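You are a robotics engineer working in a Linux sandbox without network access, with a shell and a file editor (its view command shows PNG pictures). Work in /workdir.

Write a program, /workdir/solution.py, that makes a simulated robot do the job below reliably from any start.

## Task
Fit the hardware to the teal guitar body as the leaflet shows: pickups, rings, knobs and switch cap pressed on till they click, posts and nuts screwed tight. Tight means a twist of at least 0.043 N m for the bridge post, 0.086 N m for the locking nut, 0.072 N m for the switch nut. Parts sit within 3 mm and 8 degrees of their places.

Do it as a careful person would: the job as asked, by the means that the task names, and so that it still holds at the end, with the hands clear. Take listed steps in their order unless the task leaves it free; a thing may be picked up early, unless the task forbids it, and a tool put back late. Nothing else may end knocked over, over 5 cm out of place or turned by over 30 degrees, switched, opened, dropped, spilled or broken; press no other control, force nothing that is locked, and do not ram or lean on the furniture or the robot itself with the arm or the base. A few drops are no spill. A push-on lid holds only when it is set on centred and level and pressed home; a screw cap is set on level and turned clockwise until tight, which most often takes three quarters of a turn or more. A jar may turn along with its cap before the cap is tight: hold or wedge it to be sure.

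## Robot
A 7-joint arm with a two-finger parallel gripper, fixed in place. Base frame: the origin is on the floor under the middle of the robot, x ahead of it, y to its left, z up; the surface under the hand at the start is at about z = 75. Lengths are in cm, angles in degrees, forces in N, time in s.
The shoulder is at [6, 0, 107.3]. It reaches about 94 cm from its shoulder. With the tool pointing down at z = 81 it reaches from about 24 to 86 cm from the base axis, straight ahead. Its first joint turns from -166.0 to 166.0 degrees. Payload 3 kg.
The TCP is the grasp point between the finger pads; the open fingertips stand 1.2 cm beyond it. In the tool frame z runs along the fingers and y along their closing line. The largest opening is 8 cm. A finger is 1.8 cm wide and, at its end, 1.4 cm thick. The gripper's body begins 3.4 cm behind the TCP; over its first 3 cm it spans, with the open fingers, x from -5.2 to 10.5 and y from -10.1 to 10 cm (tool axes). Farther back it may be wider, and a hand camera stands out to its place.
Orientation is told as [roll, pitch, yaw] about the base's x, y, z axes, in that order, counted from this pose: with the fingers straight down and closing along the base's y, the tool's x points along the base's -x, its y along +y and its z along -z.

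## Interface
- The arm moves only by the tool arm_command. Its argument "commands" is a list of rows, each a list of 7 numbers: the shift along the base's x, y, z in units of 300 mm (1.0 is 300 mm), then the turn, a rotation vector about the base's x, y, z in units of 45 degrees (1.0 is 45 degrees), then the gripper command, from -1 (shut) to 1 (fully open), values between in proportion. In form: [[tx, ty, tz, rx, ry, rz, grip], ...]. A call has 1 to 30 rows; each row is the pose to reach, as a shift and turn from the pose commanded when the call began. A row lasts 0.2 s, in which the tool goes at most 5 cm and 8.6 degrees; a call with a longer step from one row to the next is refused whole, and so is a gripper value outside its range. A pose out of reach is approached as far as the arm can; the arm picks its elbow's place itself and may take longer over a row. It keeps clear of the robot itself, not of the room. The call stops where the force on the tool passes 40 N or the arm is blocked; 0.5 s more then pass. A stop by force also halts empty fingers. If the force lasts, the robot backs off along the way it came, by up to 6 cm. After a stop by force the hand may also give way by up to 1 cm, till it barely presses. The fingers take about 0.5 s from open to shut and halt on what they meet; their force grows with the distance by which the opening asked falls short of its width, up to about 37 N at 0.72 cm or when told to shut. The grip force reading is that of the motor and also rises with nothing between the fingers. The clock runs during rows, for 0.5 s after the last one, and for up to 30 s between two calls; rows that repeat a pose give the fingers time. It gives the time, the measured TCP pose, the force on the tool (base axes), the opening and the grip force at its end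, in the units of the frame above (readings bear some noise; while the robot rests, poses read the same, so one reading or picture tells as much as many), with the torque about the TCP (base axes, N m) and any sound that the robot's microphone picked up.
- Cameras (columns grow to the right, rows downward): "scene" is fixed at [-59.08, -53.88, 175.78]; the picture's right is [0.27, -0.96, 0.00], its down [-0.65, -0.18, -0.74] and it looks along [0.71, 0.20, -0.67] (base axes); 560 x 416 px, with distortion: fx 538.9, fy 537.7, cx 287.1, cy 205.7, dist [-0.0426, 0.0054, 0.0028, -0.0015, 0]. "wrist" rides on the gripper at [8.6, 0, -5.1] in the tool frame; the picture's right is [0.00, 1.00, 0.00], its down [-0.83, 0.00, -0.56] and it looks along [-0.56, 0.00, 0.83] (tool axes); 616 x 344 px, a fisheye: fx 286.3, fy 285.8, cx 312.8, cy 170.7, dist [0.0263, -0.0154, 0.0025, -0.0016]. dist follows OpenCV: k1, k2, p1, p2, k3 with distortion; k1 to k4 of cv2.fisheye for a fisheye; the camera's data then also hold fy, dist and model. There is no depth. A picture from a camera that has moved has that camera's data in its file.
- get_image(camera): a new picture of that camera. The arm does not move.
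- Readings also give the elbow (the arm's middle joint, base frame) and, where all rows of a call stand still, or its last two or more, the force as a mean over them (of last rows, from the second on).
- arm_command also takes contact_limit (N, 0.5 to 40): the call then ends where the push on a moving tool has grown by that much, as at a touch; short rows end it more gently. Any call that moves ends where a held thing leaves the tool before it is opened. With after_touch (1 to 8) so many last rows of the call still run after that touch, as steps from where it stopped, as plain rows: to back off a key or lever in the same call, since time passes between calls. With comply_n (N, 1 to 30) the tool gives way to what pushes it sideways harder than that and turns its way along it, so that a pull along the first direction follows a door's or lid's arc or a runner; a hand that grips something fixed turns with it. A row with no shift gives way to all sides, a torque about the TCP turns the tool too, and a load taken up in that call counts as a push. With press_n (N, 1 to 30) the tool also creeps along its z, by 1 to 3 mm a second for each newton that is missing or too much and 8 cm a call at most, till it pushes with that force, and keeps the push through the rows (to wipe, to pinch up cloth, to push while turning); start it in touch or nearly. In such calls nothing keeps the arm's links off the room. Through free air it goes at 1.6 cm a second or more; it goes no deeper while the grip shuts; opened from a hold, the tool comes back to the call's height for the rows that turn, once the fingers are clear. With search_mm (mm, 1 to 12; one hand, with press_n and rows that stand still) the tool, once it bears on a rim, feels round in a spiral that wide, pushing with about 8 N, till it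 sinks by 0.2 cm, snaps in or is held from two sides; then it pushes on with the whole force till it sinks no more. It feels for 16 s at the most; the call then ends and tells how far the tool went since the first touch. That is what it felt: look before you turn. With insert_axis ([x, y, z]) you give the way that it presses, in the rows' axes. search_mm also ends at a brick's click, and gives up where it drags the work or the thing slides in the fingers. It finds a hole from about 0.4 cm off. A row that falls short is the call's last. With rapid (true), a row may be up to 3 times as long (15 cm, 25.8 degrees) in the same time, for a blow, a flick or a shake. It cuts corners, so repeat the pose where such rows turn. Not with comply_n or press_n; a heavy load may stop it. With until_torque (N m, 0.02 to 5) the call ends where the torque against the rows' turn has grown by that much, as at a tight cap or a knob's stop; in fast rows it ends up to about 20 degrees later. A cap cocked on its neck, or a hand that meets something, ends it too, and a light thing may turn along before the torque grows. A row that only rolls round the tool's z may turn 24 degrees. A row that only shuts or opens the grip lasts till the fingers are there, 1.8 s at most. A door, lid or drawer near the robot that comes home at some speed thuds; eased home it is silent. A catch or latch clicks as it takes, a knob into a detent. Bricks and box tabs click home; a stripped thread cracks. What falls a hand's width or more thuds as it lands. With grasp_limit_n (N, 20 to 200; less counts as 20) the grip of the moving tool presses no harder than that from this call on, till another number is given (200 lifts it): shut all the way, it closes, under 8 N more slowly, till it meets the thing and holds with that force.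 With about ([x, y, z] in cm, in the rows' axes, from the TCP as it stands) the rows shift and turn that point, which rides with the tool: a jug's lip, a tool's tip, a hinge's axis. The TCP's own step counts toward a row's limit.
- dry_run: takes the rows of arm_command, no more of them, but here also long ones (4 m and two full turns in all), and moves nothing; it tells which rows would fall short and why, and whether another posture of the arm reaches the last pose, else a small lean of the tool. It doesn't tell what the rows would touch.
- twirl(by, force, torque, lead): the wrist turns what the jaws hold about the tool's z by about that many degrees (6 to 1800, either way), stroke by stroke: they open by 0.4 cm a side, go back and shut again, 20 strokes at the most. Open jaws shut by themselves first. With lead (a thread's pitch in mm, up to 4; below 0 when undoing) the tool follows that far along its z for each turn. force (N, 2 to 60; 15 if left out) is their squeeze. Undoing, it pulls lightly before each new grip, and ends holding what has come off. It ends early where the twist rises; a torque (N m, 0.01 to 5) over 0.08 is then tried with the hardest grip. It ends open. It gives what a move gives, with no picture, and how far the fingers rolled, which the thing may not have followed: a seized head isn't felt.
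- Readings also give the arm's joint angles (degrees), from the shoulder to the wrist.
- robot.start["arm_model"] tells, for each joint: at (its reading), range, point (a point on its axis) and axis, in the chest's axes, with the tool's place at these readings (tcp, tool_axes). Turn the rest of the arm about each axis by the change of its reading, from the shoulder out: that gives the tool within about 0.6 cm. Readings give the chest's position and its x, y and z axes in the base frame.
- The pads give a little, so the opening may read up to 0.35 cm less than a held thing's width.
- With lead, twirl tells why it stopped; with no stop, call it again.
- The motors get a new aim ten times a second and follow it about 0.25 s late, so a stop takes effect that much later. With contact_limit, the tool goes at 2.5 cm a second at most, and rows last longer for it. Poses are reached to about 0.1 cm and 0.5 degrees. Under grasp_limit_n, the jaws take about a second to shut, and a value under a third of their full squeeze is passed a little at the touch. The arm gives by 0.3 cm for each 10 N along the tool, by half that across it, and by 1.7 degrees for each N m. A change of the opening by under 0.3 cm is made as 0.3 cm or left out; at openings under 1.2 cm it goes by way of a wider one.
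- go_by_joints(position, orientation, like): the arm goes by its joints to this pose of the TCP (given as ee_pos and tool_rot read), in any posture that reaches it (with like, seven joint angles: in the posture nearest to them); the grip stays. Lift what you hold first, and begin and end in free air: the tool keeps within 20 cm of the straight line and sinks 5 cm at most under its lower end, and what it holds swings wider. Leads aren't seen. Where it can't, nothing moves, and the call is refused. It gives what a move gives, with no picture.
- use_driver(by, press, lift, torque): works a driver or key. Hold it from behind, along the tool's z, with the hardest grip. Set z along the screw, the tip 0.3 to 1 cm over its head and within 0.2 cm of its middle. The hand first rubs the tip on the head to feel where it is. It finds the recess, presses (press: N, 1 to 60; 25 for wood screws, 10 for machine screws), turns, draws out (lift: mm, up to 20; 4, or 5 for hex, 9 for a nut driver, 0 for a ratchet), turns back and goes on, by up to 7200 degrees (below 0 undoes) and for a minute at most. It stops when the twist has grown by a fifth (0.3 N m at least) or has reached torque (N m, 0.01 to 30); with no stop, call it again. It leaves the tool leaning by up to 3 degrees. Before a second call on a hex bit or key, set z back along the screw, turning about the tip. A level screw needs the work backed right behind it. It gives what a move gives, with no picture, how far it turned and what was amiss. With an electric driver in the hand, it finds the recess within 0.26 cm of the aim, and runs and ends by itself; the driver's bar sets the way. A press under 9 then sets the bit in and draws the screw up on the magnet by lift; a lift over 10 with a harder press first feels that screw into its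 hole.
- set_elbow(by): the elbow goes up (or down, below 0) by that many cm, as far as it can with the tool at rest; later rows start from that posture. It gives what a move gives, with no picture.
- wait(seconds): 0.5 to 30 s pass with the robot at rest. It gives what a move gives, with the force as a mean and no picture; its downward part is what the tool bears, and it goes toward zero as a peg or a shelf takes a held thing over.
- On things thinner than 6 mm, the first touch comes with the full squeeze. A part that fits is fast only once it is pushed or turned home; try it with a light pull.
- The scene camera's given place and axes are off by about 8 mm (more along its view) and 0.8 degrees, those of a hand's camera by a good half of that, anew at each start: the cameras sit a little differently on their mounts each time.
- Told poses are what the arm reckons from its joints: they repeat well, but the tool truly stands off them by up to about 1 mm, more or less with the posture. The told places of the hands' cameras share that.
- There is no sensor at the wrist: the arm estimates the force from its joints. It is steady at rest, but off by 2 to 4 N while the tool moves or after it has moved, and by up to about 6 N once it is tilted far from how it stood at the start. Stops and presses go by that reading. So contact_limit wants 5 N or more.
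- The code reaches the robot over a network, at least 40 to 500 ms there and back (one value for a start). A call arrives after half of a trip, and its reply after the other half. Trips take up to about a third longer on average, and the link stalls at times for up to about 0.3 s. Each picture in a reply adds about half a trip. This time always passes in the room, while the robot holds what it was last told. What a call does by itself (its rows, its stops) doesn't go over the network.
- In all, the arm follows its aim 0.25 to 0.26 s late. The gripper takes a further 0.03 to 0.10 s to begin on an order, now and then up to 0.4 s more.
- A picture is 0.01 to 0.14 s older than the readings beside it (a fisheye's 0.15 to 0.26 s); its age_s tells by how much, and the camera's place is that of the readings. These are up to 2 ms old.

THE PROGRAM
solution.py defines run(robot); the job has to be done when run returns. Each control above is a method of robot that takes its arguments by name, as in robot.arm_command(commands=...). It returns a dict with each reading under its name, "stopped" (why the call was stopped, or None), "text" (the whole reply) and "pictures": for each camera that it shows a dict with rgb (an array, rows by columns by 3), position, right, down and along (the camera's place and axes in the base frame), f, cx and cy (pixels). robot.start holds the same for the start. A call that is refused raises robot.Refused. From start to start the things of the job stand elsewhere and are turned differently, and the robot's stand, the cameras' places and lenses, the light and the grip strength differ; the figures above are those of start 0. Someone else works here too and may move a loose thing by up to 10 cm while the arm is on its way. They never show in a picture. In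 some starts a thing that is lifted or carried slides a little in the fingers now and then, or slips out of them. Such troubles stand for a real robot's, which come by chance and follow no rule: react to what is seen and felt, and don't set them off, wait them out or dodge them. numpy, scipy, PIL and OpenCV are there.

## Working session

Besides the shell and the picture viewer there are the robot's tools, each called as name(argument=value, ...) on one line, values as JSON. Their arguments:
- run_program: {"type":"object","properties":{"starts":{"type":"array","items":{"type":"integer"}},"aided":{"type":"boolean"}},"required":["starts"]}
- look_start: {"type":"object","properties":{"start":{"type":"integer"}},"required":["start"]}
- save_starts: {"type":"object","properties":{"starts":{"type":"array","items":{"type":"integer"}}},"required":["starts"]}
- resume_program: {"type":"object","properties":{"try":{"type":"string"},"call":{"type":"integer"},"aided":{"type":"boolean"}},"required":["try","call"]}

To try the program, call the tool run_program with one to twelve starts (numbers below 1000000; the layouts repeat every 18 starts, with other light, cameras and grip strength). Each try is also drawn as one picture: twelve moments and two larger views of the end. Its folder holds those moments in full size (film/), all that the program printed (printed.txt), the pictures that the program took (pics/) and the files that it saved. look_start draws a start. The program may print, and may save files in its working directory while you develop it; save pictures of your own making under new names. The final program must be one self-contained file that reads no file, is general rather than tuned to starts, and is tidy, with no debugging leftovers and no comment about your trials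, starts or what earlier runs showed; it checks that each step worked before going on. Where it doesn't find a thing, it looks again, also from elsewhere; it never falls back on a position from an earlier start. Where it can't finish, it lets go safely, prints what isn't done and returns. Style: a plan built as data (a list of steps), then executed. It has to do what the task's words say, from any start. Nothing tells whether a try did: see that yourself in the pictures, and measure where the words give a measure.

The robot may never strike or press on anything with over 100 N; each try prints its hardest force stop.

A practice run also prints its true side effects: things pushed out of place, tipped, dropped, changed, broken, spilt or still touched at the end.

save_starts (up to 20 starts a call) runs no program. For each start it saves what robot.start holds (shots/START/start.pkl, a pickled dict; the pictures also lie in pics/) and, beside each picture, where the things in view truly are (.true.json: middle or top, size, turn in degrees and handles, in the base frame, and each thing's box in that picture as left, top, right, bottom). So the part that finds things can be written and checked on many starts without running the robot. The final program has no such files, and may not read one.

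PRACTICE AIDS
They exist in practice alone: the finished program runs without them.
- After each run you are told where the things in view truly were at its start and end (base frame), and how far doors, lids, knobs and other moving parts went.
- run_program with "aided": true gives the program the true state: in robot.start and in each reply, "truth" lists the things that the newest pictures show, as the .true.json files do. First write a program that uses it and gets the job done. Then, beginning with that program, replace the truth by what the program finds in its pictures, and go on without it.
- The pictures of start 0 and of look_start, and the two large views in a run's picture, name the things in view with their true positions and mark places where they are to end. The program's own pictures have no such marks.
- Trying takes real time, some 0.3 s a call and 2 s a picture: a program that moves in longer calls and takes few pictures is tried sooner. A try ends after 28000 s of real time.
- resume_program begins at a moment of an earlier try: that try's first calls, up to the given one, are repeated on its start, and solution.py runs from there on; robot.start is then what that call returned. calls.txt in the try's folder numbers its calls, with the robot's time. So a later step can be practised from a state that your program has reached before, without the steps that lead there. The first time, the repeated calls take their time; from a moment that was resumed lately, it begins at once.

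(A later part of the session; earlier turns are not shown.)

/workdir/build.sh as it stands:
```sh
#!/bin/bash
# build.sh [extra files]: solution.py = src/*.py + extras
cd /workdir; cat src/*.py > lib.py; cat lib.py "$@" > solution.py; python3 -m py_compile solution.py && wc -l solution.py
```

View /workdir/runs/030_start1018/film.png

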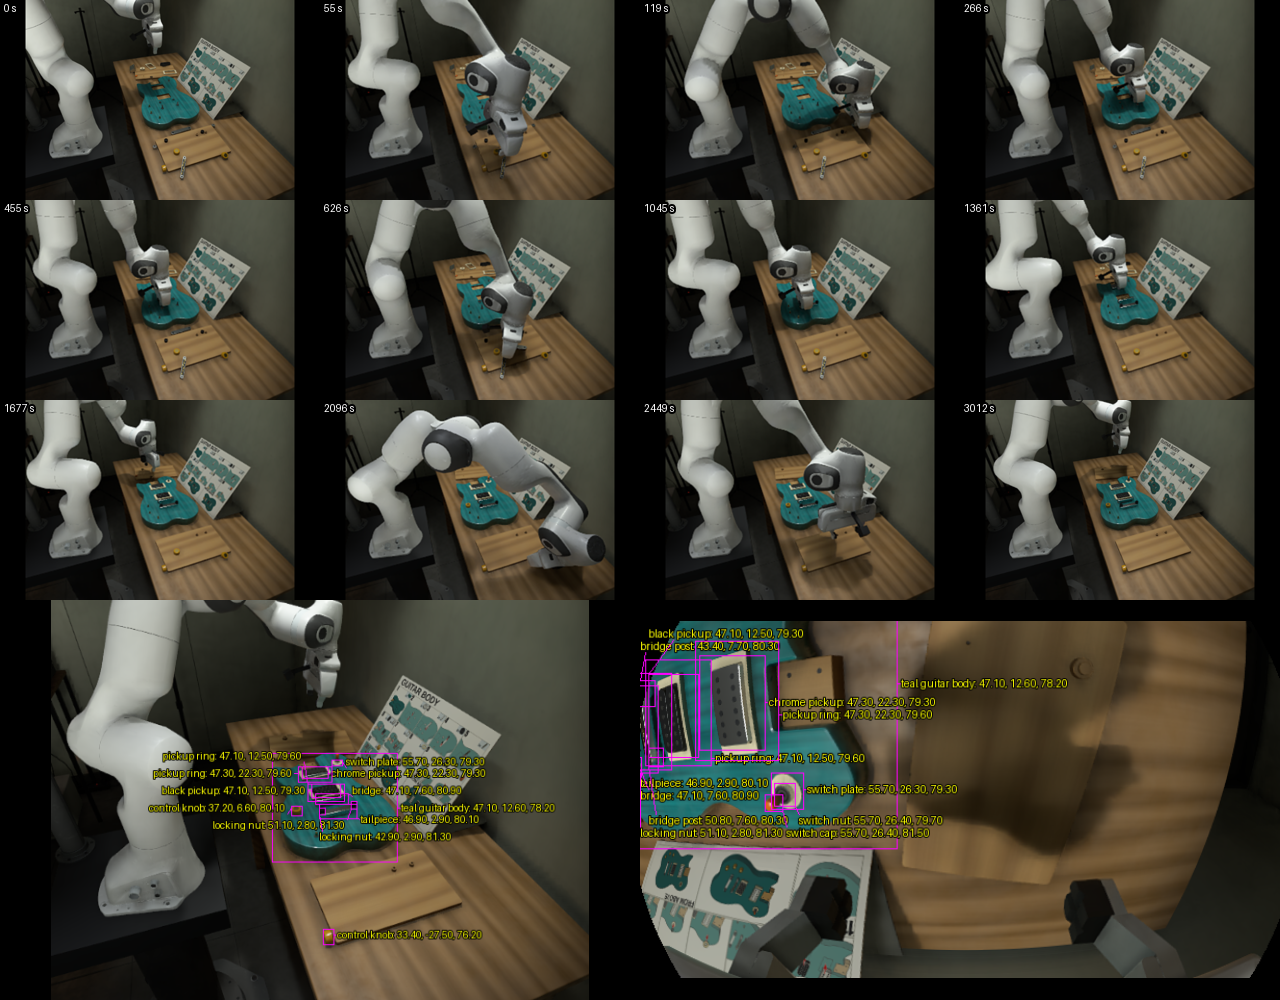

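```bash
cd /workdir; ls runs/030_start1018 | head; cat runs/030_start1018/printed.txt; cat src/90_plan.py src/85_fitting.py
```

```text
calls.txt
film
film.png
pics
printed.txt
solution.py
fitted: bridge post
fitted: bridge post
fitted: tailpiece
fitted: locking nut
fitted: locking nut
fitted: bridge
fitted: chrome pickup
  trouble: something is in the way where the black pickup is to lie
  trouble: something is in the way where the black pickup is to lie
  trouble: something is in the way where the black pickup is to lie
  trouble: something is in the way where the black pickup is to lie
fitted: black pickup
fitted: pickup ring
fitted: pickup ring
fitted: switch plate
fitted: switch nut
fitted: switch cap
fitted: knob
  trouble: the held thing left the tool; the commanded pose is now the measured one
  trouble: the held thing left the tool; the commanded pose is now the measured one
  trouble: the knob is nowhere to be seen
  trouble: the knob is nowhere to be seen
  trouble: the knob is nowhere to be seen
  trouble: the knob is nowhere to be seen
  trouble: the knob is nowhere to be seen
  trouble: the knob is nowhere to be seen
  trouble: the knob is nowhere to be seen
  trouble: the knob is nowhere to be seen
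Stopped, since the knob is nowhere to be seen. Not done: knob, knob.


# ---------------------------------------------------------------- the plan

PLAN = [
    *(Step(POST, place, Thread(0.5, 0.085), rim=0.55, entered=0.47, home=0.08, tips=1.25, pin=0.4) for place in BUSHINGS),
    Step(TAILPIECE, (STUDS[0][0], 0), LAID, rim=2.2, entered=0.8, home=0.33, tips=0.3),
    *(Step(LOCKING_NUT, place, Thread(0.9, 0.12), rim=2.2, entered=2.15, home=1.45, tips=0.3) for place in STUDS),
    Step(BRIDGE, (BUSHINGS[0][0], 0), LAID, rim=2.1, entered=1.45, home=1.07, tips=0.25),
    Step(CHROME_PICKUP, (NECK_CAVITY, 0), PRESSED, rim=0.0, entered=-0.55, home=-1.0, tips=1.35),
    Step(BLACK_PICKUP, (BRIDGE_CAVITY, 0), PRESSED, rim=0.0, entered=-0.55, home=-1.0, tips=1.35),
    *(Step(RING, (x, 0), PRESSED, rim=1.2, entered=0.5, home=0.05, tips=0.25, straddle=4.2)
      for x in (NECK_CAVITY, BRIDGE_CAVITY)),
    Step(PLATE, SWITCH, LAID, rim=0.85, entered=0.5, home=0.0, tips=-0.15, straddle=1.9),
    Step(SWITCH_NUT, SWITCH, Thread(1.0, 0.11), rim=0.85, entered=0.8, home=0.2, tips=0.15, straddle=1.25),
    Step(CAP, SWITCH, PRESSED, rim=2.3, entered=2.05, home=1.4, tips=0.5),
    *(Step(KNOB, place, PRESSED, rim=1.15, entered=0.8, home=0.2, tips=0.35) for place in POTS),
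]


def run(robot):
    to_do = list(PLAN)
    try:
        fitter = Fitter(robot)
        fitter.persist(fitter.eye.set_up, 3)
        while to_do:
            fitter.persist(functools.partial(fitter.fit, to_do[0], fitter.choose(to_do[0])), 10)
            print(f"fitted: {to_do.pop(0).shape.name}")
        fitter.arm.shift(12 * Z, 3.0)
    except Trouble as trouble:
        print(f"Stopped, since {trouble}. Not done: {', '.join(step.shape.name for step in to_do) or 'nothing'}.")


# ---------------------------------------------------------------- fitting a part

class Thread(NamedTuple):
    """lead is in mm for each turn, torque in N m."""
    lead: float
    torque: float


LAID, PRESSED = "laid", "pressed"
HOPS = sorted((0.15 * (i * X + j * turn(Z, 60) @ X) for i in range(-3, 4) for j in range(-3, 4) if abs(i + j) < 4),
              key=lambda hop: (round(np.linalg.norm(hop) / 0.15), heading(hop)))[1:]


class Step(NamedTuple):
    """One part to fit at a place on the body.

    The heights are those of the part's foot over the body's top: where it bears on the rim of its mate, under which
    it has entered, and where it is home. tips is how far over the foot the fingertips hold it, pin the width there if
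    it is less than the part's, and straddle the opening with which they feel its top at the end.
    """
    shape: Shape
    place: tuple
    fastening: object
    rim: float
    entered: float
    home: float
    tips: float
    pin: float = 0.0
    straddle: float = 0.0


class Fitter:
    def __init__(self, robot):
        self.arm = Arm(robot)
        self.eye = Eye(robot, self.arm)
        self.scene = self.eye.scene
        self.hand = Hand(self.arm, self.scene)

    def persist(self, action, tries):
        """Does something, and after trouble gets the hand clear and begins it anew."""
        for left in reversed(range(tries)):
            try:
                return action()
            except Trouble as trouble:
                print(f"  trouble: {trouble}")
                self.get_clear()
                if not left:
                    raise

    def get_clear(self):
        for way_out in [self.hand.get_clear] * 3 + [self.hand.let_go] * 2:
            try:
                return way_out()
            except Trouble as trouble:
                print(f"  trouble: {trouble}")

    def fit(self, step, part):
        """A part that is found fast at its place, after trouble, is only fastened further."""
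        grasp = self.make_ready(part, step)
        self.arm.clicked = False
        fast = not self.hand.take(part, grasp)
        if not fast:
            self.enter(step)
        elif not self.at_place(self.arm.tool.p, step):
            raise Trouble(f"the {part.shape.name} does not come free")
        if step.fastening == PRESSED:
            self.press_home()
        elif step.fastening != LAID:
            self.screw_home(step)
        self.hand.release(step.shape.size[0] + 0.5)
        if not (step.fastening == PRESSED and self.arm.clicked):
            self.check_top(step, part)
        if step.fastening == PRESSED and not (self.arm.clicked or fast):
            raise Trouble(f"the {part.shape.name} did not click")
        part.seat = Frame((*step.place, step.home + step.shape.size[2] / 2))
        self.scene.move_body(self.scene.body)
        self.arm.shift(3 * Z, 0.6)

    def at_place(self, point, step):
        return np.linalg.norm(self.scene.body.local(point)[:2] - step.place) < 0.9

    def choose(self, step):
        """Of like parts, one that is ready, else the topmost."""
        def merit(part):
            return 10 * bool(self.fitting_grasp(part, step)) + part.frame.p[2] if part.frame else 0

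        return max((part for part in self.scene.parts if part.shape is step.shape and not part.seat), key=merit)

    def fitting_grasp(self, part, step):
        pitch = attitude_at(self.arm, self.scene.body, step.place)[0]
        return grasp_for_fitting(self.arm, self.scene.relief(part), part, step.pin or step.shape.size[0], step.tips, pitch)

    def make_ready(self, part, step):
        """Moves and turns a part till it stands upright with room for the fingers, and gives the grasp for it."""
        for _ in range(9):
            self.eye.locate(part)
            if self.at_place(part.frame.p, step) and abs(part.frame.up[2]) > 0.95:
                home = self.scene.body.p[2] + step.home + step.shape.size[2] / 2
                part.frame = Frame(np.r_[part.frame.p[:2], max(part.frame.p[2], home)], self.scene.body.R)
            grasp = self.fitting_grasp(part, step)
            if grasp:
                return grasp
            self.hand.rearrange(part)
        raise Trouble(f"the {part.shape.name} would not stand upright")

    def foot(self):
        """The height of the held part's foot over the body's top."""
        return self.arm.tool(self.hand.hold.p)[2] - self.hand.part.shape.size[2] / 2 - self.scene.body.p[2]

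    def hover(self, place, height, attitude):
        """Brings the held part's foot to this height over a place on the body."""
        middle = self.scene.body((*place, height + self.hand.part.shape.size[2] / 2))
        return self.hand.go(np.r_[middle - tool_frame([0, 0, 0, 0, *attitude])(self.hand.hold.p), 0, attitude])

    def gauge(self, attitude):
        """Finds how deep the part sits in the jaws, by a touch of its foot on the body's top."""
        self.hover(BARE_SPOT, 0.8, attitude)
        if not self.arm.touch(1.4) or abs(self.foot()) > 0.6:
            raise Trouble("the part does not sit in the jaws as it should")
        self.hand.hold.p[2] += self.foot()

    def lower(self, step):
        """Lowers the held part till it bears on something. Tells whether it has entered."""
        self.arm.touch(self.foot() - step.home + 0.3)
        return self.foot() < step.entered

    def enter(self, step):
        """Brings the held part to its mate, and seeks the way in where it bears on the rim."""
        scene, shallow = self.scene, step.rim - step.entered < 0.2
        attitude = attitude_at(self.arm, scene.body, step.place)
        start = max(step.rim, scene.relief().height(scene.body((*step.place, 0))) - scene.body.p[2]) + 0.7
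        for again, reach in enumerate((3, 5)):
            self.eye.track_body(attitude[1], self.hand.load)
            if shallow or (again and step.tips > 0):
                self.gauge(attitude)
            self.arm.settle(self.hover(step.place, start, attitude))
            if self.lower(step) or (self.hop_in(step) if shallow else self.slide_in(step, reach)):
                if shallow and self.foot() < step.entered - 0.25:
                    raise Trouble(f"the {step.shape.name} went down beside its thread")
                return
            if not self.hand.lift(start - self.foot()):
                return
        raise Trouble(f"the {step.shape.name} did not go in")

    def hop_in(self, step):
        """For a mate too shallow to be felt by sliding: tries place after place round the aim."""
        arm, aim = self.arm, self.arm.pose
        for hop in HOPS:
            above = np.r_[aim[:2] + hop[:2], arm.pose[2] + 0.25, aim[3:]]
            below = shifted(above, (step.entered - self.foot() - 0.6) * Z)
            arm.follow([shifted(arm.pose, 0.25 * Z), above, above] + line(above, below, 0.1), contact_limit=5)
            if self.foot() < step.entered + 0.03 and self.lower(step):
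                return True
        return False

    def slide_in(self, step, reach):
        """Pushes lightly and gives way to the sides; where that does not help, feels round in a spiral."""
        for _ in range(3):
            before = self.foot()
            self.arm.rest(4, press_n=6, comply_n=2, insert_axis=[0, 0, -1])
            if self.foot() > max(before - 0.15, step.entered):
                self.arm.rest(3, press_n=5, search_mm=reach, insert_axis=[0, 0, -1])
            if self.lower(step):
                return True
            if self.foot() > before - 0.15:
                break
        return False

    def press_home(self):
        for force in (22, 29):
            if not self.arm.clicked:
                self.arm.shift(-1.6 * Z, 0.08, contact_limit=force)

    def screw_home(self, step):
        """The jaws are kept level with the part as it goes down. One that was held by its pin is turned by its wheel."""
        arm, thread = self.arm, step.fastening
        if step.pin:
            arm.jaws(step.shape.size[0] + 1)
            arm.shift((0.3 - step.tips) * Z, 0.2, contact_limit=6)
            self.hand.hold.p[2] -= step.tips - 0.3
        start = self.foot()
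        for turns in range(1, 11):
            if arm.twirl(by=360, force=15, lead=thread.lead, torque=thread.torque):
                return
            behind = self.foot() - max(start - turns * thread.lead / 10, step.home)
            if abs(behind) > 0.1:
                arm.shift(-behind * Z, 0.1, contact_limit=6)
        raise Trouble(f"the {step.shape.name} did not get tight")

    def check_top(self, step, part):
        """Feels that the part's top is where it belongs. One that stands too high is pressed with the fingertips."""
        arm, top = self.arm, self.scene.body.p[2] + step.home + step.shape.size[2]

        def tips():
            return arm.tool((-PAD * (abs(arm.pose[4]) > 5), 0, TIP))

        arm.shift((max(top, part.points[:, 2].max()) + 0.8 - tips()[2]) * Z, 0.5)
        arm.jaws(step.straddle)
        if abs(arm.pose[4]) > 5:
            arm.shift((part.frame.p - tips()) * (1, 1, 0))
        felt = arm.touch(tips()[2] - top + 0.4)
        if felt and step.fastening == PRESSED and tips()[2] < top + 0.5:
            self.press_home()
        elif felt and step.fastening == LAID and tips()[2] > top + 0.25:
            arm.shift(-1.5 * Z, 0.1, contact_limit=10)
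        if not felt or abs(tips()[2] - top) > 0.25:
            raise Trouble(f"the {step.shape.name} is not home")
```

```bash
cd /workdir; cat src/70_grasp.py src/80_hand.py
```

```text
# ---------------------------------------------------------------- choosing how to take a part and where to put it

PITCHES = np.arange(-28, 53, 4)
SNUG, ROOMY = 0.35, 0.7
TOPPLE_MARGIN = 0.9


class Grasp:
    """The tool's frame at a part, the part's width between the jaws, and the opening on the way there."""

    def __init__(self, tool, width, slack):
        self.tool, self.width, self.opening = tool, width, min(width + 2 * slack, WIDE_OPEN)

    @property
    def away(self):
        """The steepest way up between the jaws."""
        return unit(Z - self.tool.R[:, 1] * self.tool.R[2, 1])


def hand_points(width, slack):
    """The hand about to shut on something, with the room that the jaws shut through."""
    return np.vstack([finger_points(min(width + 2 * slack, WIDE_OPEN)), PALM_POINTS,
                      grid(np.linspace(-PAD, PAD, 5), (-width / 2 - 0.1, width / 2 + 0.1), (TIP, 0.6, 0))])


def gaps(relief, places, turns, points, margin):
    """How far these points stay above the relief in each of many poses."""
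    points = points.astype(np.float32)
    return np.concatenate([relief.gap(points @ turns[i:i + 500].transpose(0, 2, 1) + places[i:i + 500, None], margin)
                           for i in range(0, len(places), 500)] + [[]])


def reachable(arm, relief, tool, away=Z):
    """Whether the arm can take this frame, and come down to it from where the hand is well clear of things."""
    palm = tool(PALM_POINTS)
    rise = 1.5 - relief.gap(np.vstack([palm, palm + 4 * away]), 1.6)
    shifts = [0 * Z, 4 * away] + [rise * Z] * int(rise > 4)
    return all(arm.posture(tool_pose(Frame(tool.p + shift, tool.R))) for shift in shifts)


def hand_turn(closing, pitch=0):
    """The tool's axes for jaws that close along this line."""
    down = unit(closing * closing[2] - Z)
    return np.c_[np.cross(closing, down), closing, down] @ turn(Y, pitch)


def closing_lines(shape, frame):
    """The lines, near to level, along which the jaws can hold a part: each with the width and the spots that bear."""
    lines = []
    for axis in (0, 2) if shape.round else (0, 1, 2):
        width, radial = shape.size[axis], shape.round and axis == 0
        across = [np.arange(0.05 - size / 2, size / 2, max(0.1, size / 30)) for size in shape.size]
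        across[axis] = [width / 2 - 0.06]
        across[1] = [0] if radial else across[1]
        spots = grid(*across)
        spots = spots[shape.material(*spots.T) != AIR]
        spots[:, axis] = 0
        if radial:
            level = np.cross(frame.up, Z) if abs(frame.up[2]) < 0.999 else X
            ways = [turn(frame.up, spin) @ unit(level) for spin in range(0, 360, 15)]
        else:
            ways = [frame.R[:, axis], -frame.R[:, axis]]
            spots *= max(0, 1 - 0.3 / np.abs(spots).max()) if shape.round else 1
        lines += [(way, width, frame(spots)) for way in ways if abs(way[2]) < 0.5 and width < WIDE_OPEN - 0.8]
    return lines


def possible_grasps(part, closing, width, spots):
    """Poses of the tool in which the pads bear well on these spots, and what speaks against each.

    At each pitch, one of the depths has the fingertips just clear of the part's lowest level.
    """
    level, turns = hand_turn(closing), np.array([hand_turn(closing, pitch) for pitch in PITCHES])
    reach = np.abs((spots - part.frame.p) @ level[:, 0]).max() + PAD
    offsets = grid(np.linspace(-reach, reach, 25), [0], 0.14 * np.arange(-18, 5)) @ level.T
    lowest = part.frame.p[2] + (finger_points(width + 2 * SNUG) @ turns[:, 2].T).min(0)
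    deepest = (part.points[:, 2].min() + 0.13 - lowest) / level[2, 2]
    places = part.frame.p + (offsets + (deepest % 0.14)[:, None, None] * level[:, 2]).reshape(-1, 3)
    turns = np.repeat(turns, len(offsets), 0)
    local = (spots[::1 + len(spots) // 150] - places[:, None]) @ turns
    depth = np.minimum(PAD - np.abs(local[..., 0]), np.minimum(TIP - local[..., 2], local[..., 2] + 1.0))
    bearing = np.sort(depth)[:, -min(4, depth.shape[1])]
    off_middle = np.abs((places + 0.6 * turns[..., 2] - part.frame.p) @ level[:, 0])
    cost = (np.interp(bearing, (0.1, 0.25, 0.5), (6, 1, 0)) + 0.7 * off_middle + 3 * abs(closing[2]) +
            np.repeat(np.abs(PITCHES), len(offsets)) / 60)
    return places[bearing > 0.1], turns[bearing > 0.1], cost[bearing > 0.1]


def best_setting_down(part, places, turns, hand):
    """For each grasp, the tool's pitch at which the part is set down nearest to upright, and what speaks against it."""
    shape, frame = part.shape, part.frame
    spots, best = frame(shape.skin(2)[0]), np.tile([np.inf, 0.0], (len(places), 1))
    for pitch in PITCHES:
        up_in_tool = hand_turn(Y, pitch)[2]
        up = turns @ up_in_tool
        lean, rest = shape.nearest_rest(up @ frame.R)
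        drop = (spots @ up.T).min(0) - (places * up).sum(1) - (hand @ up_in_tool).min() + 0.1
        steps_left = np.degrees(np.arccos(np.abs(rest[:, 2]) if shape.reversible else rest[:, 2])) / 10
        cost = steps_left + lean / 6 + 6 * np.maximum(drop + 0.1, 0) + abs(pitch) / 60
        cost[(lean > 13) | (drop > 0.45)] = np.inf
        better = cost < best[:, 0]
        best[better] = np.c_[cost, np.full(len(cost), pitch)][better]
    return best.T


def grasps_for_turning(arm, relief, part, chance):
    """Clear grasps within reach, the best first: what speaks against it, the grasp, the pitch for setting down."""
    found = []
    for closing, width, spots in closing_lines(part.shape, part.frame):
        places, turns, cost = possible_grasps(part, closing, width, spots)
        snug, roomy = hand_points(width, SNUG), hand_points(width, ROOMY)
        clear = gaps(relief, places, turns, snug, 0.1) > 0.1
        if clear.any():
            places, turns, cost = places[clear], turns[clear], cost[clear]
            down_cost, pitches = best_setting_down(part, places, turns, snug)
            room = gaps(relief, places, turns, roomy, 0.4) > 0.1
            cramped = gaps(relief, places, turns, snug, 0.3) < 0.1
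            cost += down_cost + 1.5 * ~room + 2.5 * cramped + (width > 6) + chance.uniform(0, 0.5)
            for _, i in {turns[i].tobytes(): i for i in np.argsort(-cost) if cost[i] < np.inf}.items():
                found.append((cost[i], Grasp(Frame(places[i], turns[i]), width, ROOMY if room[i] else SNUG), pitches[i]))
    found.sort(key=lambda entry: entry[0])
    return itertools.islice((entry for entry in found if reachable(arm, relief, entry[1].tool, entry[1].away)), 12)


def grasp_for_fitting(arm, relief, part, width, tips, pitch):
    """A grasp of an upright part across this width, with the tips this far over its foot; None if there is no room."""
    shape, frame = part.shape, part.frame
    if not shape.upright(frame):
        return None
    tip = frame.p + (tips + PAD * np.sin(np.radians(pitch)) - shape.size[2] / 2) * Z
    natural = heading(tip - arm.shoulder)
    yaws = natural + np.arange(-180, 180, 15) if shape.round else frame.yaw + np.array([90, -90])
    for slack, margin in ((ROOMY, 0.4), (SNUG, 0.2)):
        for yaw in sorted(yaws, key=lambda yaw: abs(wrap(yaw - natural))):
            tool = tool_frame(np.r_[tip, 0, pitch, yaw]) @ Frame(-TIP * Z)
            gap = relief.gap(tool(hand_points(shape.size[0], slack)), margin)
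            if gap > min(tips, 0.1) - 0.1 and reachable(arm, relief, tool):
                return Grasp(tool, width, slack + (shape.size[0] - width) / 2)
    return None


def free_spots(arm, scene, relief, radius, near, chance):
    """Level places on the table and the racks, the best first: with room round them, well in reach, not far off."""
    spots = scene.edge(grid(np.arange(-54, 54), np.arange(-48, 0), [0]))
    spots[:, 2] = relief.height(spots)
    room = np.zeros(len(spots))
    for level in (scene.table, scene.table + RACK_HEIGHT):
        flat = cv2.distanceTransform(np.uint8(np.abs(relief.heights - level) < 0.05), cv2.DIST_L2, 5)
        room = np.maximum(room, flat[relief.cells(spots)] * relief.CELL)
    distance = np.linalg.norm((spots - arm.shoulder)[:, :2], axis=1)
    cost = (2 * np.maximum(radius + 3.2 - room, 0) + np.maximum(np.abs(distance - 52) - 6, 0) / 3 +
            np.linalg.norm(spots - near, axis=1) / 15 + np.abs(scene.body.local(spots)[:, 1]).clip(12) / 5 +
            chance.uniform(0, 0.5, len(spots)))
    usable = (room > radius + 0.6) & scene.on_table(spots, radius + 4)
    spots, apart = spots[usable][np.argsort(cost[usable])], []
    while len(spots) and len(apart) < 30:
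        apart.append(spots[0])
        spots = spots[np.linalg.norm(spots - spots[0], axis=1) > 3]
    return apart


def any_way_round(arm, spots, pitch):
    """Spots, each with the yaws of the tool to try there. A tool that leans much reaches best from the side."""
    swings = sorted(range(-180, 180, 30), key=lambda swing: abs(abs(swing) - 90 * (abs(pitch) > 20)))
    return [(spot, heading(spot - arm.shoulder) + swing) for spot in spots for swing in swings]


def along_rack_edges(arm, scene, relief, side, chance):
    """Spots at the racks' edges with room to topple a bar, and the yaw that turns this side of the tool outward.

    At a corner the bar's end sticks out, so that the jaws can get at it afterward.
    """
    found = []
    zone = grid(np.arange(-5.2, 7.3, 0.4), np.arange(-4.8, 4.9, 0.4), [0])
    for rack, quarter in itertools.product(scene.racks.values(), range(4)):
        out, along = np.roll(RACK, quarter) / 2
        for y in np.linspace(1.7 - along, along - 1.7, 9):
            edge = rack @ level_frame(0, 0, 0, 90 * quarter) @ Frame((out, y, 0))
            if relief.gap(edge(zone), 0.4) > -0.05 and scene.on_table(edge(zone), 1).all():
                cost = abs(np.linalg.norm((edge.p - arm.shoulder)[:2]) - 52) / 8 + 3 * (abs(y) < along - 2) + chance.uniform()
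                found.append((cost, edge(-TOPPLE_MARGIN * X), edge.yaw - 90 * side))
    return [place[1:] for place in sorted(found, key=lambda place: place[0])]


def ways_to_set_down(arm, relief, places, load, width, pitch):
    """The tool's frames at this pitch in which its load, or else its fingers, just touch one of these places."""
    hand, R = hand_points(width, ROOMY), hand_turn(Y, pitch)
    middle = (load.min(0) + load.max(0)) / 2
    lowest = min((load @ R[2]).min(), (hand @ R[2]).min())
    for spot, yaw in places:
        turned = turn(Z, yaw) @ R
        tool = Frame(spot - (turned @ middle) * (1, 1, 0) - lowest * Z, turned)
        if relief.gap(tool(hand), 0.4) > -0.05 and relief.gap(tool(PALM_POINTS), 1.4) > 0.1 and reachable(arm, relief, tool):
            yield tool


def come_to_rest(shape, frame, relief):
    """Where a part that is let go of in this frame will lie."""
    rest = shape.nearest_rest(frame.R[2:])[1][0]
    if shape.round:
        rest = turn(Z, heading(frame.R[2])) @ rest
    frame = Frame(frame.p, turned_up(frame.R @ rest) @ frame.R)
    return Frame(frame.p - (frame(shape.points)[:, 2].min() - relief.height(frame.p)) * Z, frame.R)


def has_to_topple(part):
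    """Whether it is a bar, too long to be taken by its ends, that lies flat on a wrong side."""
    lean, rest = part.shape.nearest_rest(part.frame.R[2:])
    return part.shape.size[1] > 4 * part.shape.size[0] and rest[0, 2] < 0.5 and lean[0] < 5


def way_to_topple(arm, scene, relief, part, chance):
    """A grasp of a bar, the tool's frame for setting it at a rack's edge, and the way to push it; None if none is found."""
    for _, grasp, pitch in grasps_for_turning(arm, relief, part, chance):
        hold = grasp.tool.inverse @ part.frame
        under_side = -1 if hold.R[1, 2] > 0 else 1
        places = along_rack_edges(arm, scene, relief, under_side, chance)
        for tool in ways_to_set_down(arm, relief, places, hold(part.shape.points), grasp.width, pitch):
            return grasp, tool, under_side * tool.R[:, 1]
    return None


def work_left(arm, scene, relief, part, chance):
    """What speaks against the next move for a part that lies so."""
    if part.shape.upright(part.frame):
        return 0
    if has_to_topple(part):
        return 0 if way_to_topple(arm, scene, relief, part, chance) else np.inf
    beyond_one_move = max(angle_between(part.frame.up, Z) - 90, 0) / 10
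    return next(grasps_for_turning(arm, relief, part, chance), [np.inf])[0] - beyond_one_move


def way_to_turn(arm, scene, relief, part, chance):
    """A grasp, and the tool's frame for setting the part down where it is best off; None if none is found."""
    spots = free_spots(arm, scene, relief, 0.8 * part.shape.radius, part.frame.p, chance)
    for _, grasp, pitch in grasps_for_turning(arm, relief, part, chance):
        hold, rated = grasp.tool.inverse @ part.frame, []
        tools = ways_to_set_down(arm, relief, any_way_round(arm, spots, pitch), hold(part.shape.points), grasp.width, pitch)
        for tool in itertools.islice(tools, 0, 48, 2):
            laid = Part(part.shape, part.side, come_to_rest(part.shape, tool @ hold, relief))
            rated.append((work_left(arm, scene, relief, laid, chance), tool))
            if min(cost for cost, _ in rated) < 4.5 + len(rated) / 8:
                break
        if rated:
            return grasp, min(rated, key=lambda entry: entry[0])[1]
    return None


def way_from_under(relief, part):
    """The least shift that brings a part out from under what overhangs it."""
    points = part.points
    points = points[points[:, 2] > points[:, 2].max() - 0.1] + 0.1 * Z
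    if part.shape is RING:
        for shift in disc_of_spots(np.zeros(3), 3, 0.15):
            if relief.gap(points + shift, 0.1) > 0:
                return shift
    return np.zeros(3)


def way_to_drag(arm, scene, relief, part, chance):
    """A pose of the shut fingers on top of a part, and a shift that takes the part to where it has more room."""
    points, fingers = part.frame(part.shape.skin(2)[0]), hand_points(0, 0)
    level = relief.height(points[points[:, 2].argmin()], -0.2)
    room = cv2.distanceTransform(np.uint8(np.abs(relief.heights - level) < 0.05), cv2.DIST_L2, 5) * relief.CELL
    shifts = np.array([length * turn(Z, part.frame.yaw + angle) @ X
                       for length, angle in grid((1.5, 2.5, 3.5, 5, 7, 10, 13, 16), range(0, 360, 15))])
    paths = points + shifts[:, None, None] * np.linspace(0.1, 1, 10)[:, None, None]
    free = relief.gap(paths).min(1) > min(relief.gap(points, 0.1), 0) - 0.15
    free &= (relief.gap(paths[:, -1]) > -0.2) & scene.on_table(paths[:, -1], 2).all(1)
    tcps = at_height(part.frame.p + shifts, level + 0.3 + TIP)
    hemmed_in = np.array([[gaps(relief, tcps + aside * part.frame.R[:, 1], np.tile(hand_turn(closing), (len(tcps), 1, 1)),
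                                hand_points(width, ROOMY), 0.3) < 0
                           for closing, width, _ in closing_lines(part.shape, part.frame)]
                          for aside in np.array([0, -0.35, 0.35]) * (part.shape.size[1] - part.shape.size[0])]).all(1)
    distance = np.linalg.norm((tcps - arm.shoulder)[:, :2], axis=1)
    cost = (np.linalg.norm(shifts, axis=1) / 6 - np.minimum(room[relief.cells(paths[:, -1])].min(1), 2.8) +
            1.5 * hemmed_in[0] + 6 * hemmed_in.all(0) + np.maximum(np.abs(distance - 52) - 14, 0) / 3 +
            chance.uniform(0, 0.3, len(shifts)))
    top = part.points[part.points[:, 2] > part.points[:, 2].max() - 0.15]
    middle = top[np.linalg.norm(top - top.mean(0), axis=1).argmin()]
    place = np.r_[middle[:2], top[:, 2].max() + TIP]
    for least_gap, shift in itertools.product((0.15, -0.1), shifts[free][np.argsort(cost[free])][:20]):
        for off, swing in itertools.product((0, 0.4, 0.75) if least_gap > 0 else (0,), sorted(range(-180, 180, 20), key=abs)):
            pose = np.r_[place + off * unit(shift), 0, 0, heading(place - arm.shoulder) + swing]
            tools = [tool_frame(shifted(pose, share * shift)) for share in (0, 0.5, 1)]
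            clear = all(relief.gap(tool(fingers), 0.2) > least_gap for tool in tools)
            if clear and all(reachable(arm, relief, tool) for tool in tools):
                return pose, shift
    raise Trouble(f"the fingers cannot get at the {part.shape.name}")


def attitude_at(arm, body, place):
    """The pitch and yaw of the tool for work at a place on the body. It leans only where the arm cannot do without."""
    for pitch, yaw in itertools.product((0, 12), (body.yaw - 90, body.yaw + 90)):
        if all(arm.posture(np.r_[body((*place, height)), 0, pitch, yaw]) for height in (1, 8)):
            return pitch, yaw
    raise Trouble("a place on the body is out of reach")


# ---------------------------------------------------------------- taking, moving and turning parts

class Hand:
    """hold is the frame of the held part in the tool's frame."""

    def __init__(self, arm, scene):
        self.arm, self.scene, self.chance = arm, scene, np.random.default_rng(0)
        self.part = self.hold = None

    @property
    def load(self):
        return self.hold(self.part.shape.points) if self.part else None

    def go(self, pose):
        return travel(self.arm, pose, self.scene.relief(), self.load)

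    def close_on(self, part, grasp):
        """Brings the fingers down round a part and shuts them. Tips that are to be next to the ground feel for it."""
        arm, tool = self.arm, grasp.tool
        arm.jaws(grasp.opening)
        tips = tool(finger_points(grasp.opening))
        above = self.go(tool_pose(Frame(tool.p + (part.points[:, 2].max() - tips[:, 2].min() + 1.2) * grasp.away, tool.R)))
        pose, gap = np.r_[tool.p, above[3:]], self.scene.ground().gap(tips)
        if arm.move(pose, 0.2, contact_limit=6) or arm.move(pose, 0.1, contact_limit=6):
            arm.settle(pose)
        if arm.pose[2] > pose[2] + 0.3:
            arm.move(above, 1.0)
            raise Trouble(f"the fingers met something on their way to the {part.shape.name}")
        if gap < 0.2 or arm.stopped:
            arm.shift((np.clip(gap, 0.06, 0.2) if arm.touch(max(gap, 0) + 0.5) else 0.5) * Z)
        if not max(grasp.width - 0.45, grasp.width / 3) < arm.jaws(0) < grasp.width + 0.25:
            arm.jaws(max(grasp.opening, arm.width + 0.6))
            arm.move(above, 1.0)
            raise Trouble(f"the {part.shape.name} was not between the fingers as expected")

    def take(self, part, grasp):
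        """Grips a part and lifts it with a light pull. Tells whether it came free."""
        arm = self.arm
        self.close_on(part, grasp)
        self.part, self.hold = part, arm.tool.inverse @ part.frame
        self.hold.p[1] = 0
        shift = way_from_under(self.scene.relief(part), part)
        part.lose(part.frame.p)
        if shift.any():
            arm.shift(shift, 0.3, contact_limit=6)
        return self.lift(1.5)

    def lift(self, height):
        goal = shifted(self.arm.pose, height * Z)
        return any(self.arm.move(goal, 0.2, contact_limit=7) for _ in range(2))

    def release(self, opening):
        """Opens the jaws and takes the part to stay where they held it."""
        part, self.part = self.part, None
        part.frame = self.arm.tool @ self.hold
        self.arm.jaws(max(opening, self.arm.opening))

    def set_down(self, tool):
        arm, part, width = self.arm, self.part, self.arm.width
        self.go(tool_pose(Frame(tool.p + 1.2 * Z, tool.R)))
        if arm.touch(2.2) and arm.pose[2] > tool.p[2] + 0.8:
            raise Trouble(f"something is in the way where the {part.shape.name} is to lie")
        self.release(width + 0.5)
        arm.jaws(width + 2 * ROOMY)
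        part.laid_along = part.frame.up

    def lay_aside(self):
        """Sets the held part down at a free place, at a pitch near the present one."""
        arm, relief = self.arm, self.scene.relief()
        spots = free_spots(arm, self.scene, relief, self.part.shape.radius, arm.pose[:3], self.chance)
        pitch = np.degrees(np.arcsin(arm.tool.R[2, 0]))
        tool = next(ways_to_set_down(arm, relief, any_way_round(arm, spots, pitch), self.load, arm.width, pitch), None)
        if not tool:
            raise Trouble(f"there is no free place for the {self.part.shape.name}")
        self.set_down(tool)

    def carry(self, part, grasp, tool):
        if not self.take(part, grasp):
            raise Trouble(f"the {part.shape.name} does not come free")
        self.set_down(tool)

    def rearrange(self, part):
        """Brings a part a step nearer to standing upright in the open."""
        situation = self.arm, self.scene, self.scene.relief(part), part, self.chance
        if has_to_topple(part) and (way := way_to_topple(*situation)):
            self.carry(part, *way[:2])
            self.topple(part, way[2])
        elif way := way_to_turn(*situation):
            self.carry(part, *way)
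        else:
            self.drag(part, *way_to_drag(*situation))

    def topple(self, part, outward):
        """Pushes a bar that lies between the fingers over the rack's edge, so that it comes to lie on its next side."""
        arm = self.arm
        arm.shift(0.1 * Z)
        arm.jaws(part.shape.size[0] + 4)
        arm.shift((2 + TOPPLE_MARGIN + 0.7) * outward, 0.15, contact_limit=8)
        part.frame = Frame(part.frame.p + (TOPPLE_MARGIN + 1) * outward - RACK_HEIGHT * Z,
                           turn(np.cross(Z, outward), 90) @ part.frame.R)
        part.laid_along = None

    def drag(self, part, pose, shift):
        """Slides a part that the jaws cannot get at into the open, with the fingertips on its top."""
        arm = self.arm
        arm.jaws(0)
        self.go(shifted(pose, 1.2 * Z))
        if arm.touch(1.9):
            arm.rest(press_n=6)
            arm.shift(shift, 0.25, press_n=6)
            part.frame, part.laid_along = Frame(part.frame.p + shift, part.frame.R), None

    def get_clear(self):
        """After trouble: a part that is still held is laid aside if it comes free, else left, and the hand rises."""
        arm = self.arm
        if self.part and arm.opening == 0 and arm.jaws(0) > 0.3 and self.lift(2.5):
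            self.lay_aside()
        self.let_go()

    def let_go(self):
        """Leaves a part where it is; one that is held in the air is first lowered onto what is under it."""
        arm, part = self.arm, self.part
        if part:
            height = self.scene.relief().gap(arm.tool(self.load))
            if height > 0.3 and arm.opening == 0 and arm.width > 0.3:
                arm.shift(-max(height - 1.5, 0) * Z, 0.5, contact_limit=6)
                height *= not arm.touch(3)
            self.release(0)
            if height > 1:
                part.lose(part.frame.p)
        arm.jaws(arm.width + 0.6)
        arm.shift(3 * Z, 0.5)
```

```bash
cd /workdir; wc -l runs/030_start1018/calls.txt; head -5 runs/030_start1018/calls.txt | cut -c1-300; ls runs/030_start1018/pics | wc -l; ls runs/030_start1018/film; cat exp/log.py; cat dev/lg.sh; cat dev/rl.py
```

```text
1305 runs/030_start1018/calls.txt
1 4.5 s go_by_joints
2 4.6 s get_image
3 4.7 s get_image
4 7.7 s go_by_joints
5 7.8 s get_image
680
00_0s.png
01_55s.png
02_119s.png
03_266s.png
04_455s.png
05_626s.png
06_1045s.png
07_1361s.png
08_1677s.png
09_2096s.png
10_2449s.png
11_3012s.png


# ================= development logging
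import pickle, time, traceback, builtins
LOG=None; TRUTH=[]; SHOTS=[]; EVID=[]; STATE={}
def L(*a): builtins.print('%6.0f'%STATE.get('t',0),*a,file=LOG,flush=True)
def print(*a): L('##',*a); 
np.set_printoptions(suppress=True,precision=2,linewidth=200)
NM={POST:'bridge post',TAILPIECE:'tailpiece',LOCKING_NUT:'locking nut',BRIDGE:'bridge',CHROME_PICKUP:'chrome pickup',BLACK_PICKUP:'black pickup',RING:'pickup ring',PLATE:'switch plate',SWITCH_NUT:'switch nut',CAP:'switch cap',KNOB:'control knob'}
def ft(F): return None if F is None else (F.p.copy(),F.R.copy())
def snap(sc): return dict(body=ft(sc.body),edge=ft(sc.edge),sheet=ft(sc.sheet),size=sc.sheet_size,racks={k:ft(v) for k,v in sc.racks.items()},tint=sc.tint,parts=[(ft(p.frame),ft(p.seat)) for p in sc.parts])
def nearest(shape,P):
    T=[t for t in TRUTH if t['name']==NM[shape]]
    return min(T,key=lambda t:np.linalg.norm(t['centre']-P)) if T else None
def wrapm(cls,name,after=None,before=None):
    old=getattr(cls,name)
    def new(self,*a,**k):
        if before: before(self,*a,**k)
        r=old(self,*a,**k)
        if after: after(self,r,*a,**k)
        return r
    setattr(cls,name,new)
class Spy:
    def __init__(s,robot): s._r=robot; s.start=robot.start; s.Refused=robot.Refused; s.n=0
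    def __getattr__(s,name):
        f=getattr(s._r,name)
        def g(**k):
            s.n+=1; STATE['n']=s.n
            try: r=f(**k)
            except s.Refused as e: L('REFUSED',name,str(e)[:150]); raise
            if 't' in r: STATE['t']=r['t']
            if name=='get_image':
                if 'truth' in r: TRUTH[:]=r['truth']
                STATE['cam']={a:b for a,b in r['pictures'][k['camera']].items() if a!='rgb'}
            else:
                o={a:b for a,b in k.items() if a not in('commands','position','orientation','like')}
                ex=[l[:70] for l in r['text'].split('\n') if l.startswith(('heard','the tool went','fingers rolled')) or 'out of reach' in l]
                st=(r['stopped'] or '').replace('the force on the tool changed by as much as','TOUCH')[:60]
                if set(o)-{'contact_limit'} or ex or (st and o.get('contact_limit')!=5) or 'passed' in st:
                    sc=STATE.get('sc'); P=sc.body.local(r['ee_pos']) if sc else r['ee_pos']
                    L('    #%d'%s.n,','.join('%s=%s'%x for x in o.items()),P,'F',np.round(r.get('mean force',r['ft_force']),0),'w',r['grip_width'],*ex,st,np.round(r['joint angles']).astype(int) if name in('twirl','set_elbow') or 'limit' in st else '')
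            return r
        return g
def a_pic(s,v,load=None): v.index=len(SHOTS); SHOTS.append(dict(cam=STATE['cam'],n=STATE['n'],pose=s.arm.pose.copy(),width=s.arm.width,truth=list(TRUTH),joints=s.arm.joints.copy(),mount=ft(s.mount_error)))
wrapm(Eye,'picture',a_pic)
def a_ev(s,r,views,scene,centre,reach,cell,*sought): EVID.append(dict(views=[(v.index,ft(v.frame)) for v in views],scene=snap(scene),centre=centre,reach=reach,cell=cell,sought=[scene.parts.index(p) for p in sought],t=STATE['t']))
wrapm(Evidence,'__init__',a_ev)
def tb():
    b=[t for t in TRUTH if 'body' in t['name']]
    return b and level_frame(*b[0]['centre'][:2],79.2,b[0]['yaw']+180)@Frame((-1.15,-.1,0))
def desc(sc,shape,F):
    t=nearest(shape,F.p); s='%s at %s r%d tilt %.0f'%(shape.name,sc.body.local(F.p).round(1),np.hypot(F.p[0]-6,F.p[1]),angle_between(F.up,Z))
    return s+(' TRUE tilt %d err %s'%(t['tilt'],(F.p-t['centre']).round(1)) if t else '')
def a_close(s,r,part): L('  close e%d'%(len(EVID)-1),desc(s.scene,part.shape,r[0]),'q %.2f'%r[1])
wrapm(Eye,'look_closely',a_close)
def a_stock(s,r,views,centre,missing,*a): L('  stock e%d'%(len(EVID)-1),s.scene.body.local(centre).round(0),len(views),'views; sought',[(p.shape.name,bool(p.frame)) for p in missing] if len(missing)<3 else len(missing),'missing',[p.shape.name for p in s.scene.parts if not p.frame])
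wrapm(Eye,'take_stock',a_stock)
def b_setup(s): STATE['sc']=s.scene
def a_setup(s,r): L('set up: body',s.scene.body.p,'yaw %.1f'%s.scene.body.yaw,'r%d'%np.hypot(s.scene.body.p[0]-6,s.scene.body.p[1]),'mount',s.mount_error.p,Rotation.from_matrix(s.mount_error.R).as_rotvec(degrees=True),'cpu %d'%time.process_time())
wrapm(Eye,'set_up',a_setup,b_setup)
def b_track(s,*a): STATE['b']=s.scene.body
def a_track(s,r,yaw,load=None):
    b=s.scene.body; h=STATE['hand']; t=h.part and nearest(h.part.shape,s.arm.pose[:3])
    L('  track',STATE['b'].local(b.p)[:2],'%.2f'%wrap(b.yaw-STATE['b'].yaw),'yaw',round(wrap(yaw-b.yaw)),'n',STATE.get('count'),('held true-est %s tilt %d'%(s.arm.tool.local(t['centre'])-h.hold.p,t['tilt'])) if t else '')
wrapm(Eye,'track_body',a_track,b_track)
_fr=fit_rims
def fit_rims(*a):
    r=_fr(*a); STATE['count']=r[2]
    if len(a)>3: L('  calibration',len(a[0]),'views',r[2],'z %.2f'%r[0].p[2],'yaw %.2f'%r[0].yaw)
    return r
def b_fit(s,step,part): STATE['hand']=s.hand; L('FIT',step.shape.name,step.place,'call',STATE['n'],'cpu %d'%time.process_time()); dump()
wrapm(Fitter,'fit',None,b_fit)
def b_set(s,pose): STATE['e0']=(pose-s.pose)[:3]; STATE['n0']=STATE['n']
wrapm(Arm,'settle',lambda s,r,pose:L('   settle',STATE['e0'],(pose-s.pose)[:3],STATE['n']-STATE['n0']),b_set)
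wrapm(Fitter,'hop_in',lambda s,r,st:L('  hops',STATE['n']-STATE['h0'],r),lambda s,st:STATE.update(h0=STATE['n']))
wrapm(Fitter,'gauge',lambda s,r,yaw:L('  gauge dz %.2f'%(s.hand.hold.p[2]-STATE['hz'])),lambda s,yaw:STATE.update(hz=s.hand.hold.p[2]))
def a_enter(s,r,step): L('  entered h %.2f'%s.foot(),'off',s.scene.body.local(s.arm.tool(s.hand.hold.p))[:2]-step.place)
wrapm(Fitter,'enter',a_enter)
def a_touch(s,r,depth):
    h=STATE.get('hand'); sc=STATE['sc']
    L('   touch',r,'tips %.2f'%(s.pose[2]-TIP-sc.body.p[2]),'foot %.2f'%(s.tool(h.load)[:,2].min()-sc.body.p[2]) if h and h.part else '')
wrapm(Arm,'touch',a_touch)
def b_close(s,part,g): L('  grasp pitch %.0f roll %.0f w %.1f open %.1f'%(np.degrees(np.arcsin(g.tool.R[2,0])),np.degrees(np.arcsin(g.tool.R[2,1])),g.width,g.opening),'part in tool',g.tool.local(part.frame.p))
wrapm(Hand,'close_on',lambda s,r,*a:L('   width',s.arm.width),b_close)
wrapm(Hand,'set_down',None,lambda s,tool:L('  set down at',s.scene.body.local(tool.p).round(1),'r%d'%np.hypot(tool.p[0]-6,tool.p[1]),'pitch %.0f'%np.degrees(np.arcsin(tool.R[2,0])),'tilt %.0f'%angle_between((tool@s.hold).up,Z)))
wrapm(Hand,'topple',None,lambda s,*a:L('  TOPPLE'))
wrapm(Hand,'drag',None,lambda s,*a:L('  DRAG'))
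_route=route
def route(arm,goal,*a):
    try: return _route(arm,goal,*a)
    except Trouble: L('  NOROUTE',arm.pose.tolist(),arm.joints.tolist(),goal.round(2).tolist(),a[2]); raise
def dump(): pickle.dump(dict(shots=SHOTS,evid=EVID,scene=snap(STATE['sc'])),open('log.pkl','wb'))
_run=run
def run(robot):
    global LOG; LOG=open('log.txt','w'); t0=time.time()
    if 'only' in globals(): PLAN[:]=only(robot)
    try: _run(Spy(robot))
    except Exception: L(traceback.format_exc()); builtins.print(traceback.format_exc()[-400:])
    dump(); L('END cpu %d real %d'%(time.process_time(),time.time()-t0))
    T=[l[7:].strip() for l in open('log.txt') if '##' in l or 'END' in l]
    builtins.print(sum('fitted:' in l for l in T),'fitted,',sum('trouble:' in l for l in T),'troubles;',*[l[:110] for l in T if 'Stopped' in l or 'END' in l])
#!/bin/bash
# lg.sh run start [from] [to]
cat /workdir/runs/$(printf %03d $1)_start$2/log.txt | sed 's/stopped in row [0-9]*: //; s/ was asked.*//; s/the tool went since the first touch/went/; s/it sank and bears again.*/sank/; s/the twist at the wrist.*/TIGHT/; s/(the readings.*//; s/  */ /g; s/by=720,force=15,//; s/fingers rolled: //' | awk -v a=${3:-0} -v b=${4:-99999} '$1+0>=a && $1+0<=b' | cut -c1-150
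import sys,pickle,glob,time,json; sys.path.insert(0,'/workdir')
from lib import *
np.set_printoptions(suppress=True,precision=2,linewidth=200)
class FakeRobot:
    def __init__(s,n): s.start=pickle.load(open(f'/workdir/shots/{n%18}/start.pkl','rb'))
def fr(f): return None if f is None else Frame(*f)
class Run:
    def __init__(s,run,start):
        s.d=f'/workdir/runs/{run:03d}_start{start}'; s.log=pickle.load(open(s.d+'/log.pkl','rb')); s.pics=sorted(glob.glob(s.d+'/pics/*wrist.png'),key=lambda p:int(p.split('/')[-1].split('_')[0])); s.start=start
        s.pics=s.pics[len(s.pics)-len(s.log['shots']):] if len(s.pics)==len(s.log['shots'])+1 else s.pics
    def arm(s): return Arm(FakeRobot(s.start))
    def view(s,i,frame=None):
        sh=s.log['shots'][i]; v=View(dict(sh['cam'],rgb=cv2.imread(s.pics[i])[...,::-1].copy())); v.usable=unblocked(v,tool_frame(sh['pose']),sh['width'])
        return v.moved(Frame(*frame)) if frame else v.corrected(Frame(*sh['mount']))
    def scene(s,e=None):
        n=s.log['scene'] if e is None else s.log['evid'][e]['scene']; sc=Scene(fr(n['body'])); sc.edge=fr(n['edge']); sc.sheet=fr(n['sheet']); sc.sheet_size=n['size']; sc.racks={k:fr(v) for k,v in n['racks'].items()}; sc.tint=n['tint']
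        for p,(f,t) in zip(sc.parts,n['parts']): p.frame=fr(f); p.seat=fr(t)
        return sc
    def views(s,e): return [s.view(*v) for v in s.log['evid'][e]['views']]
    def evidence(s,e):
        E=s.log['evid'][e]; sc=s.scene(e); return Evidence(s.views(e),sc,E['centre'],E['reach'],E['cell'],*[sc.parts[i] for i in E['sought']]),sc,E
    def truth(s,e): return [t for v in s.log['evid'][e]['views'] for t in s.log['shots'][v[0]]['truth']]
def crop(v,P,half=40,scale=3,marks=None):
    im=v.rgb[...,::-1].copy(); c=v.project(np.array(P)).round().astype(int); im=cv2.copyMakeBorder(im,*[400]*4,0); x,y=np.clip(c+400,half,[1300,1000])
    im=cv2.resize(im[y-half:y+half,x-half:x+half],None,fx=scale,fy=scale,interpolation=cv2.INTER_CUBIC)
    if marks is not None:
        for p in (v.project(marks)-c+half+.5)*scale: cv2.circle(im,tuple(p.astype(int)),1,(0,255,0),-1)
    return im
def sheet(ims,cols,out):
    ims=ims+[ims[0]*0]*(-len(ims)%cols); cv2.imwrite('/workdir/pics/'+out,np.vstack([np.hstack(ims[i:i+cols]) for i in range(0,len(ims),cols)]))
```

```bash
cd /workdir; ./build.sh exp/log.py; wc -l solution.py
```

```text
2194 solution.py
2194 solution.py
```

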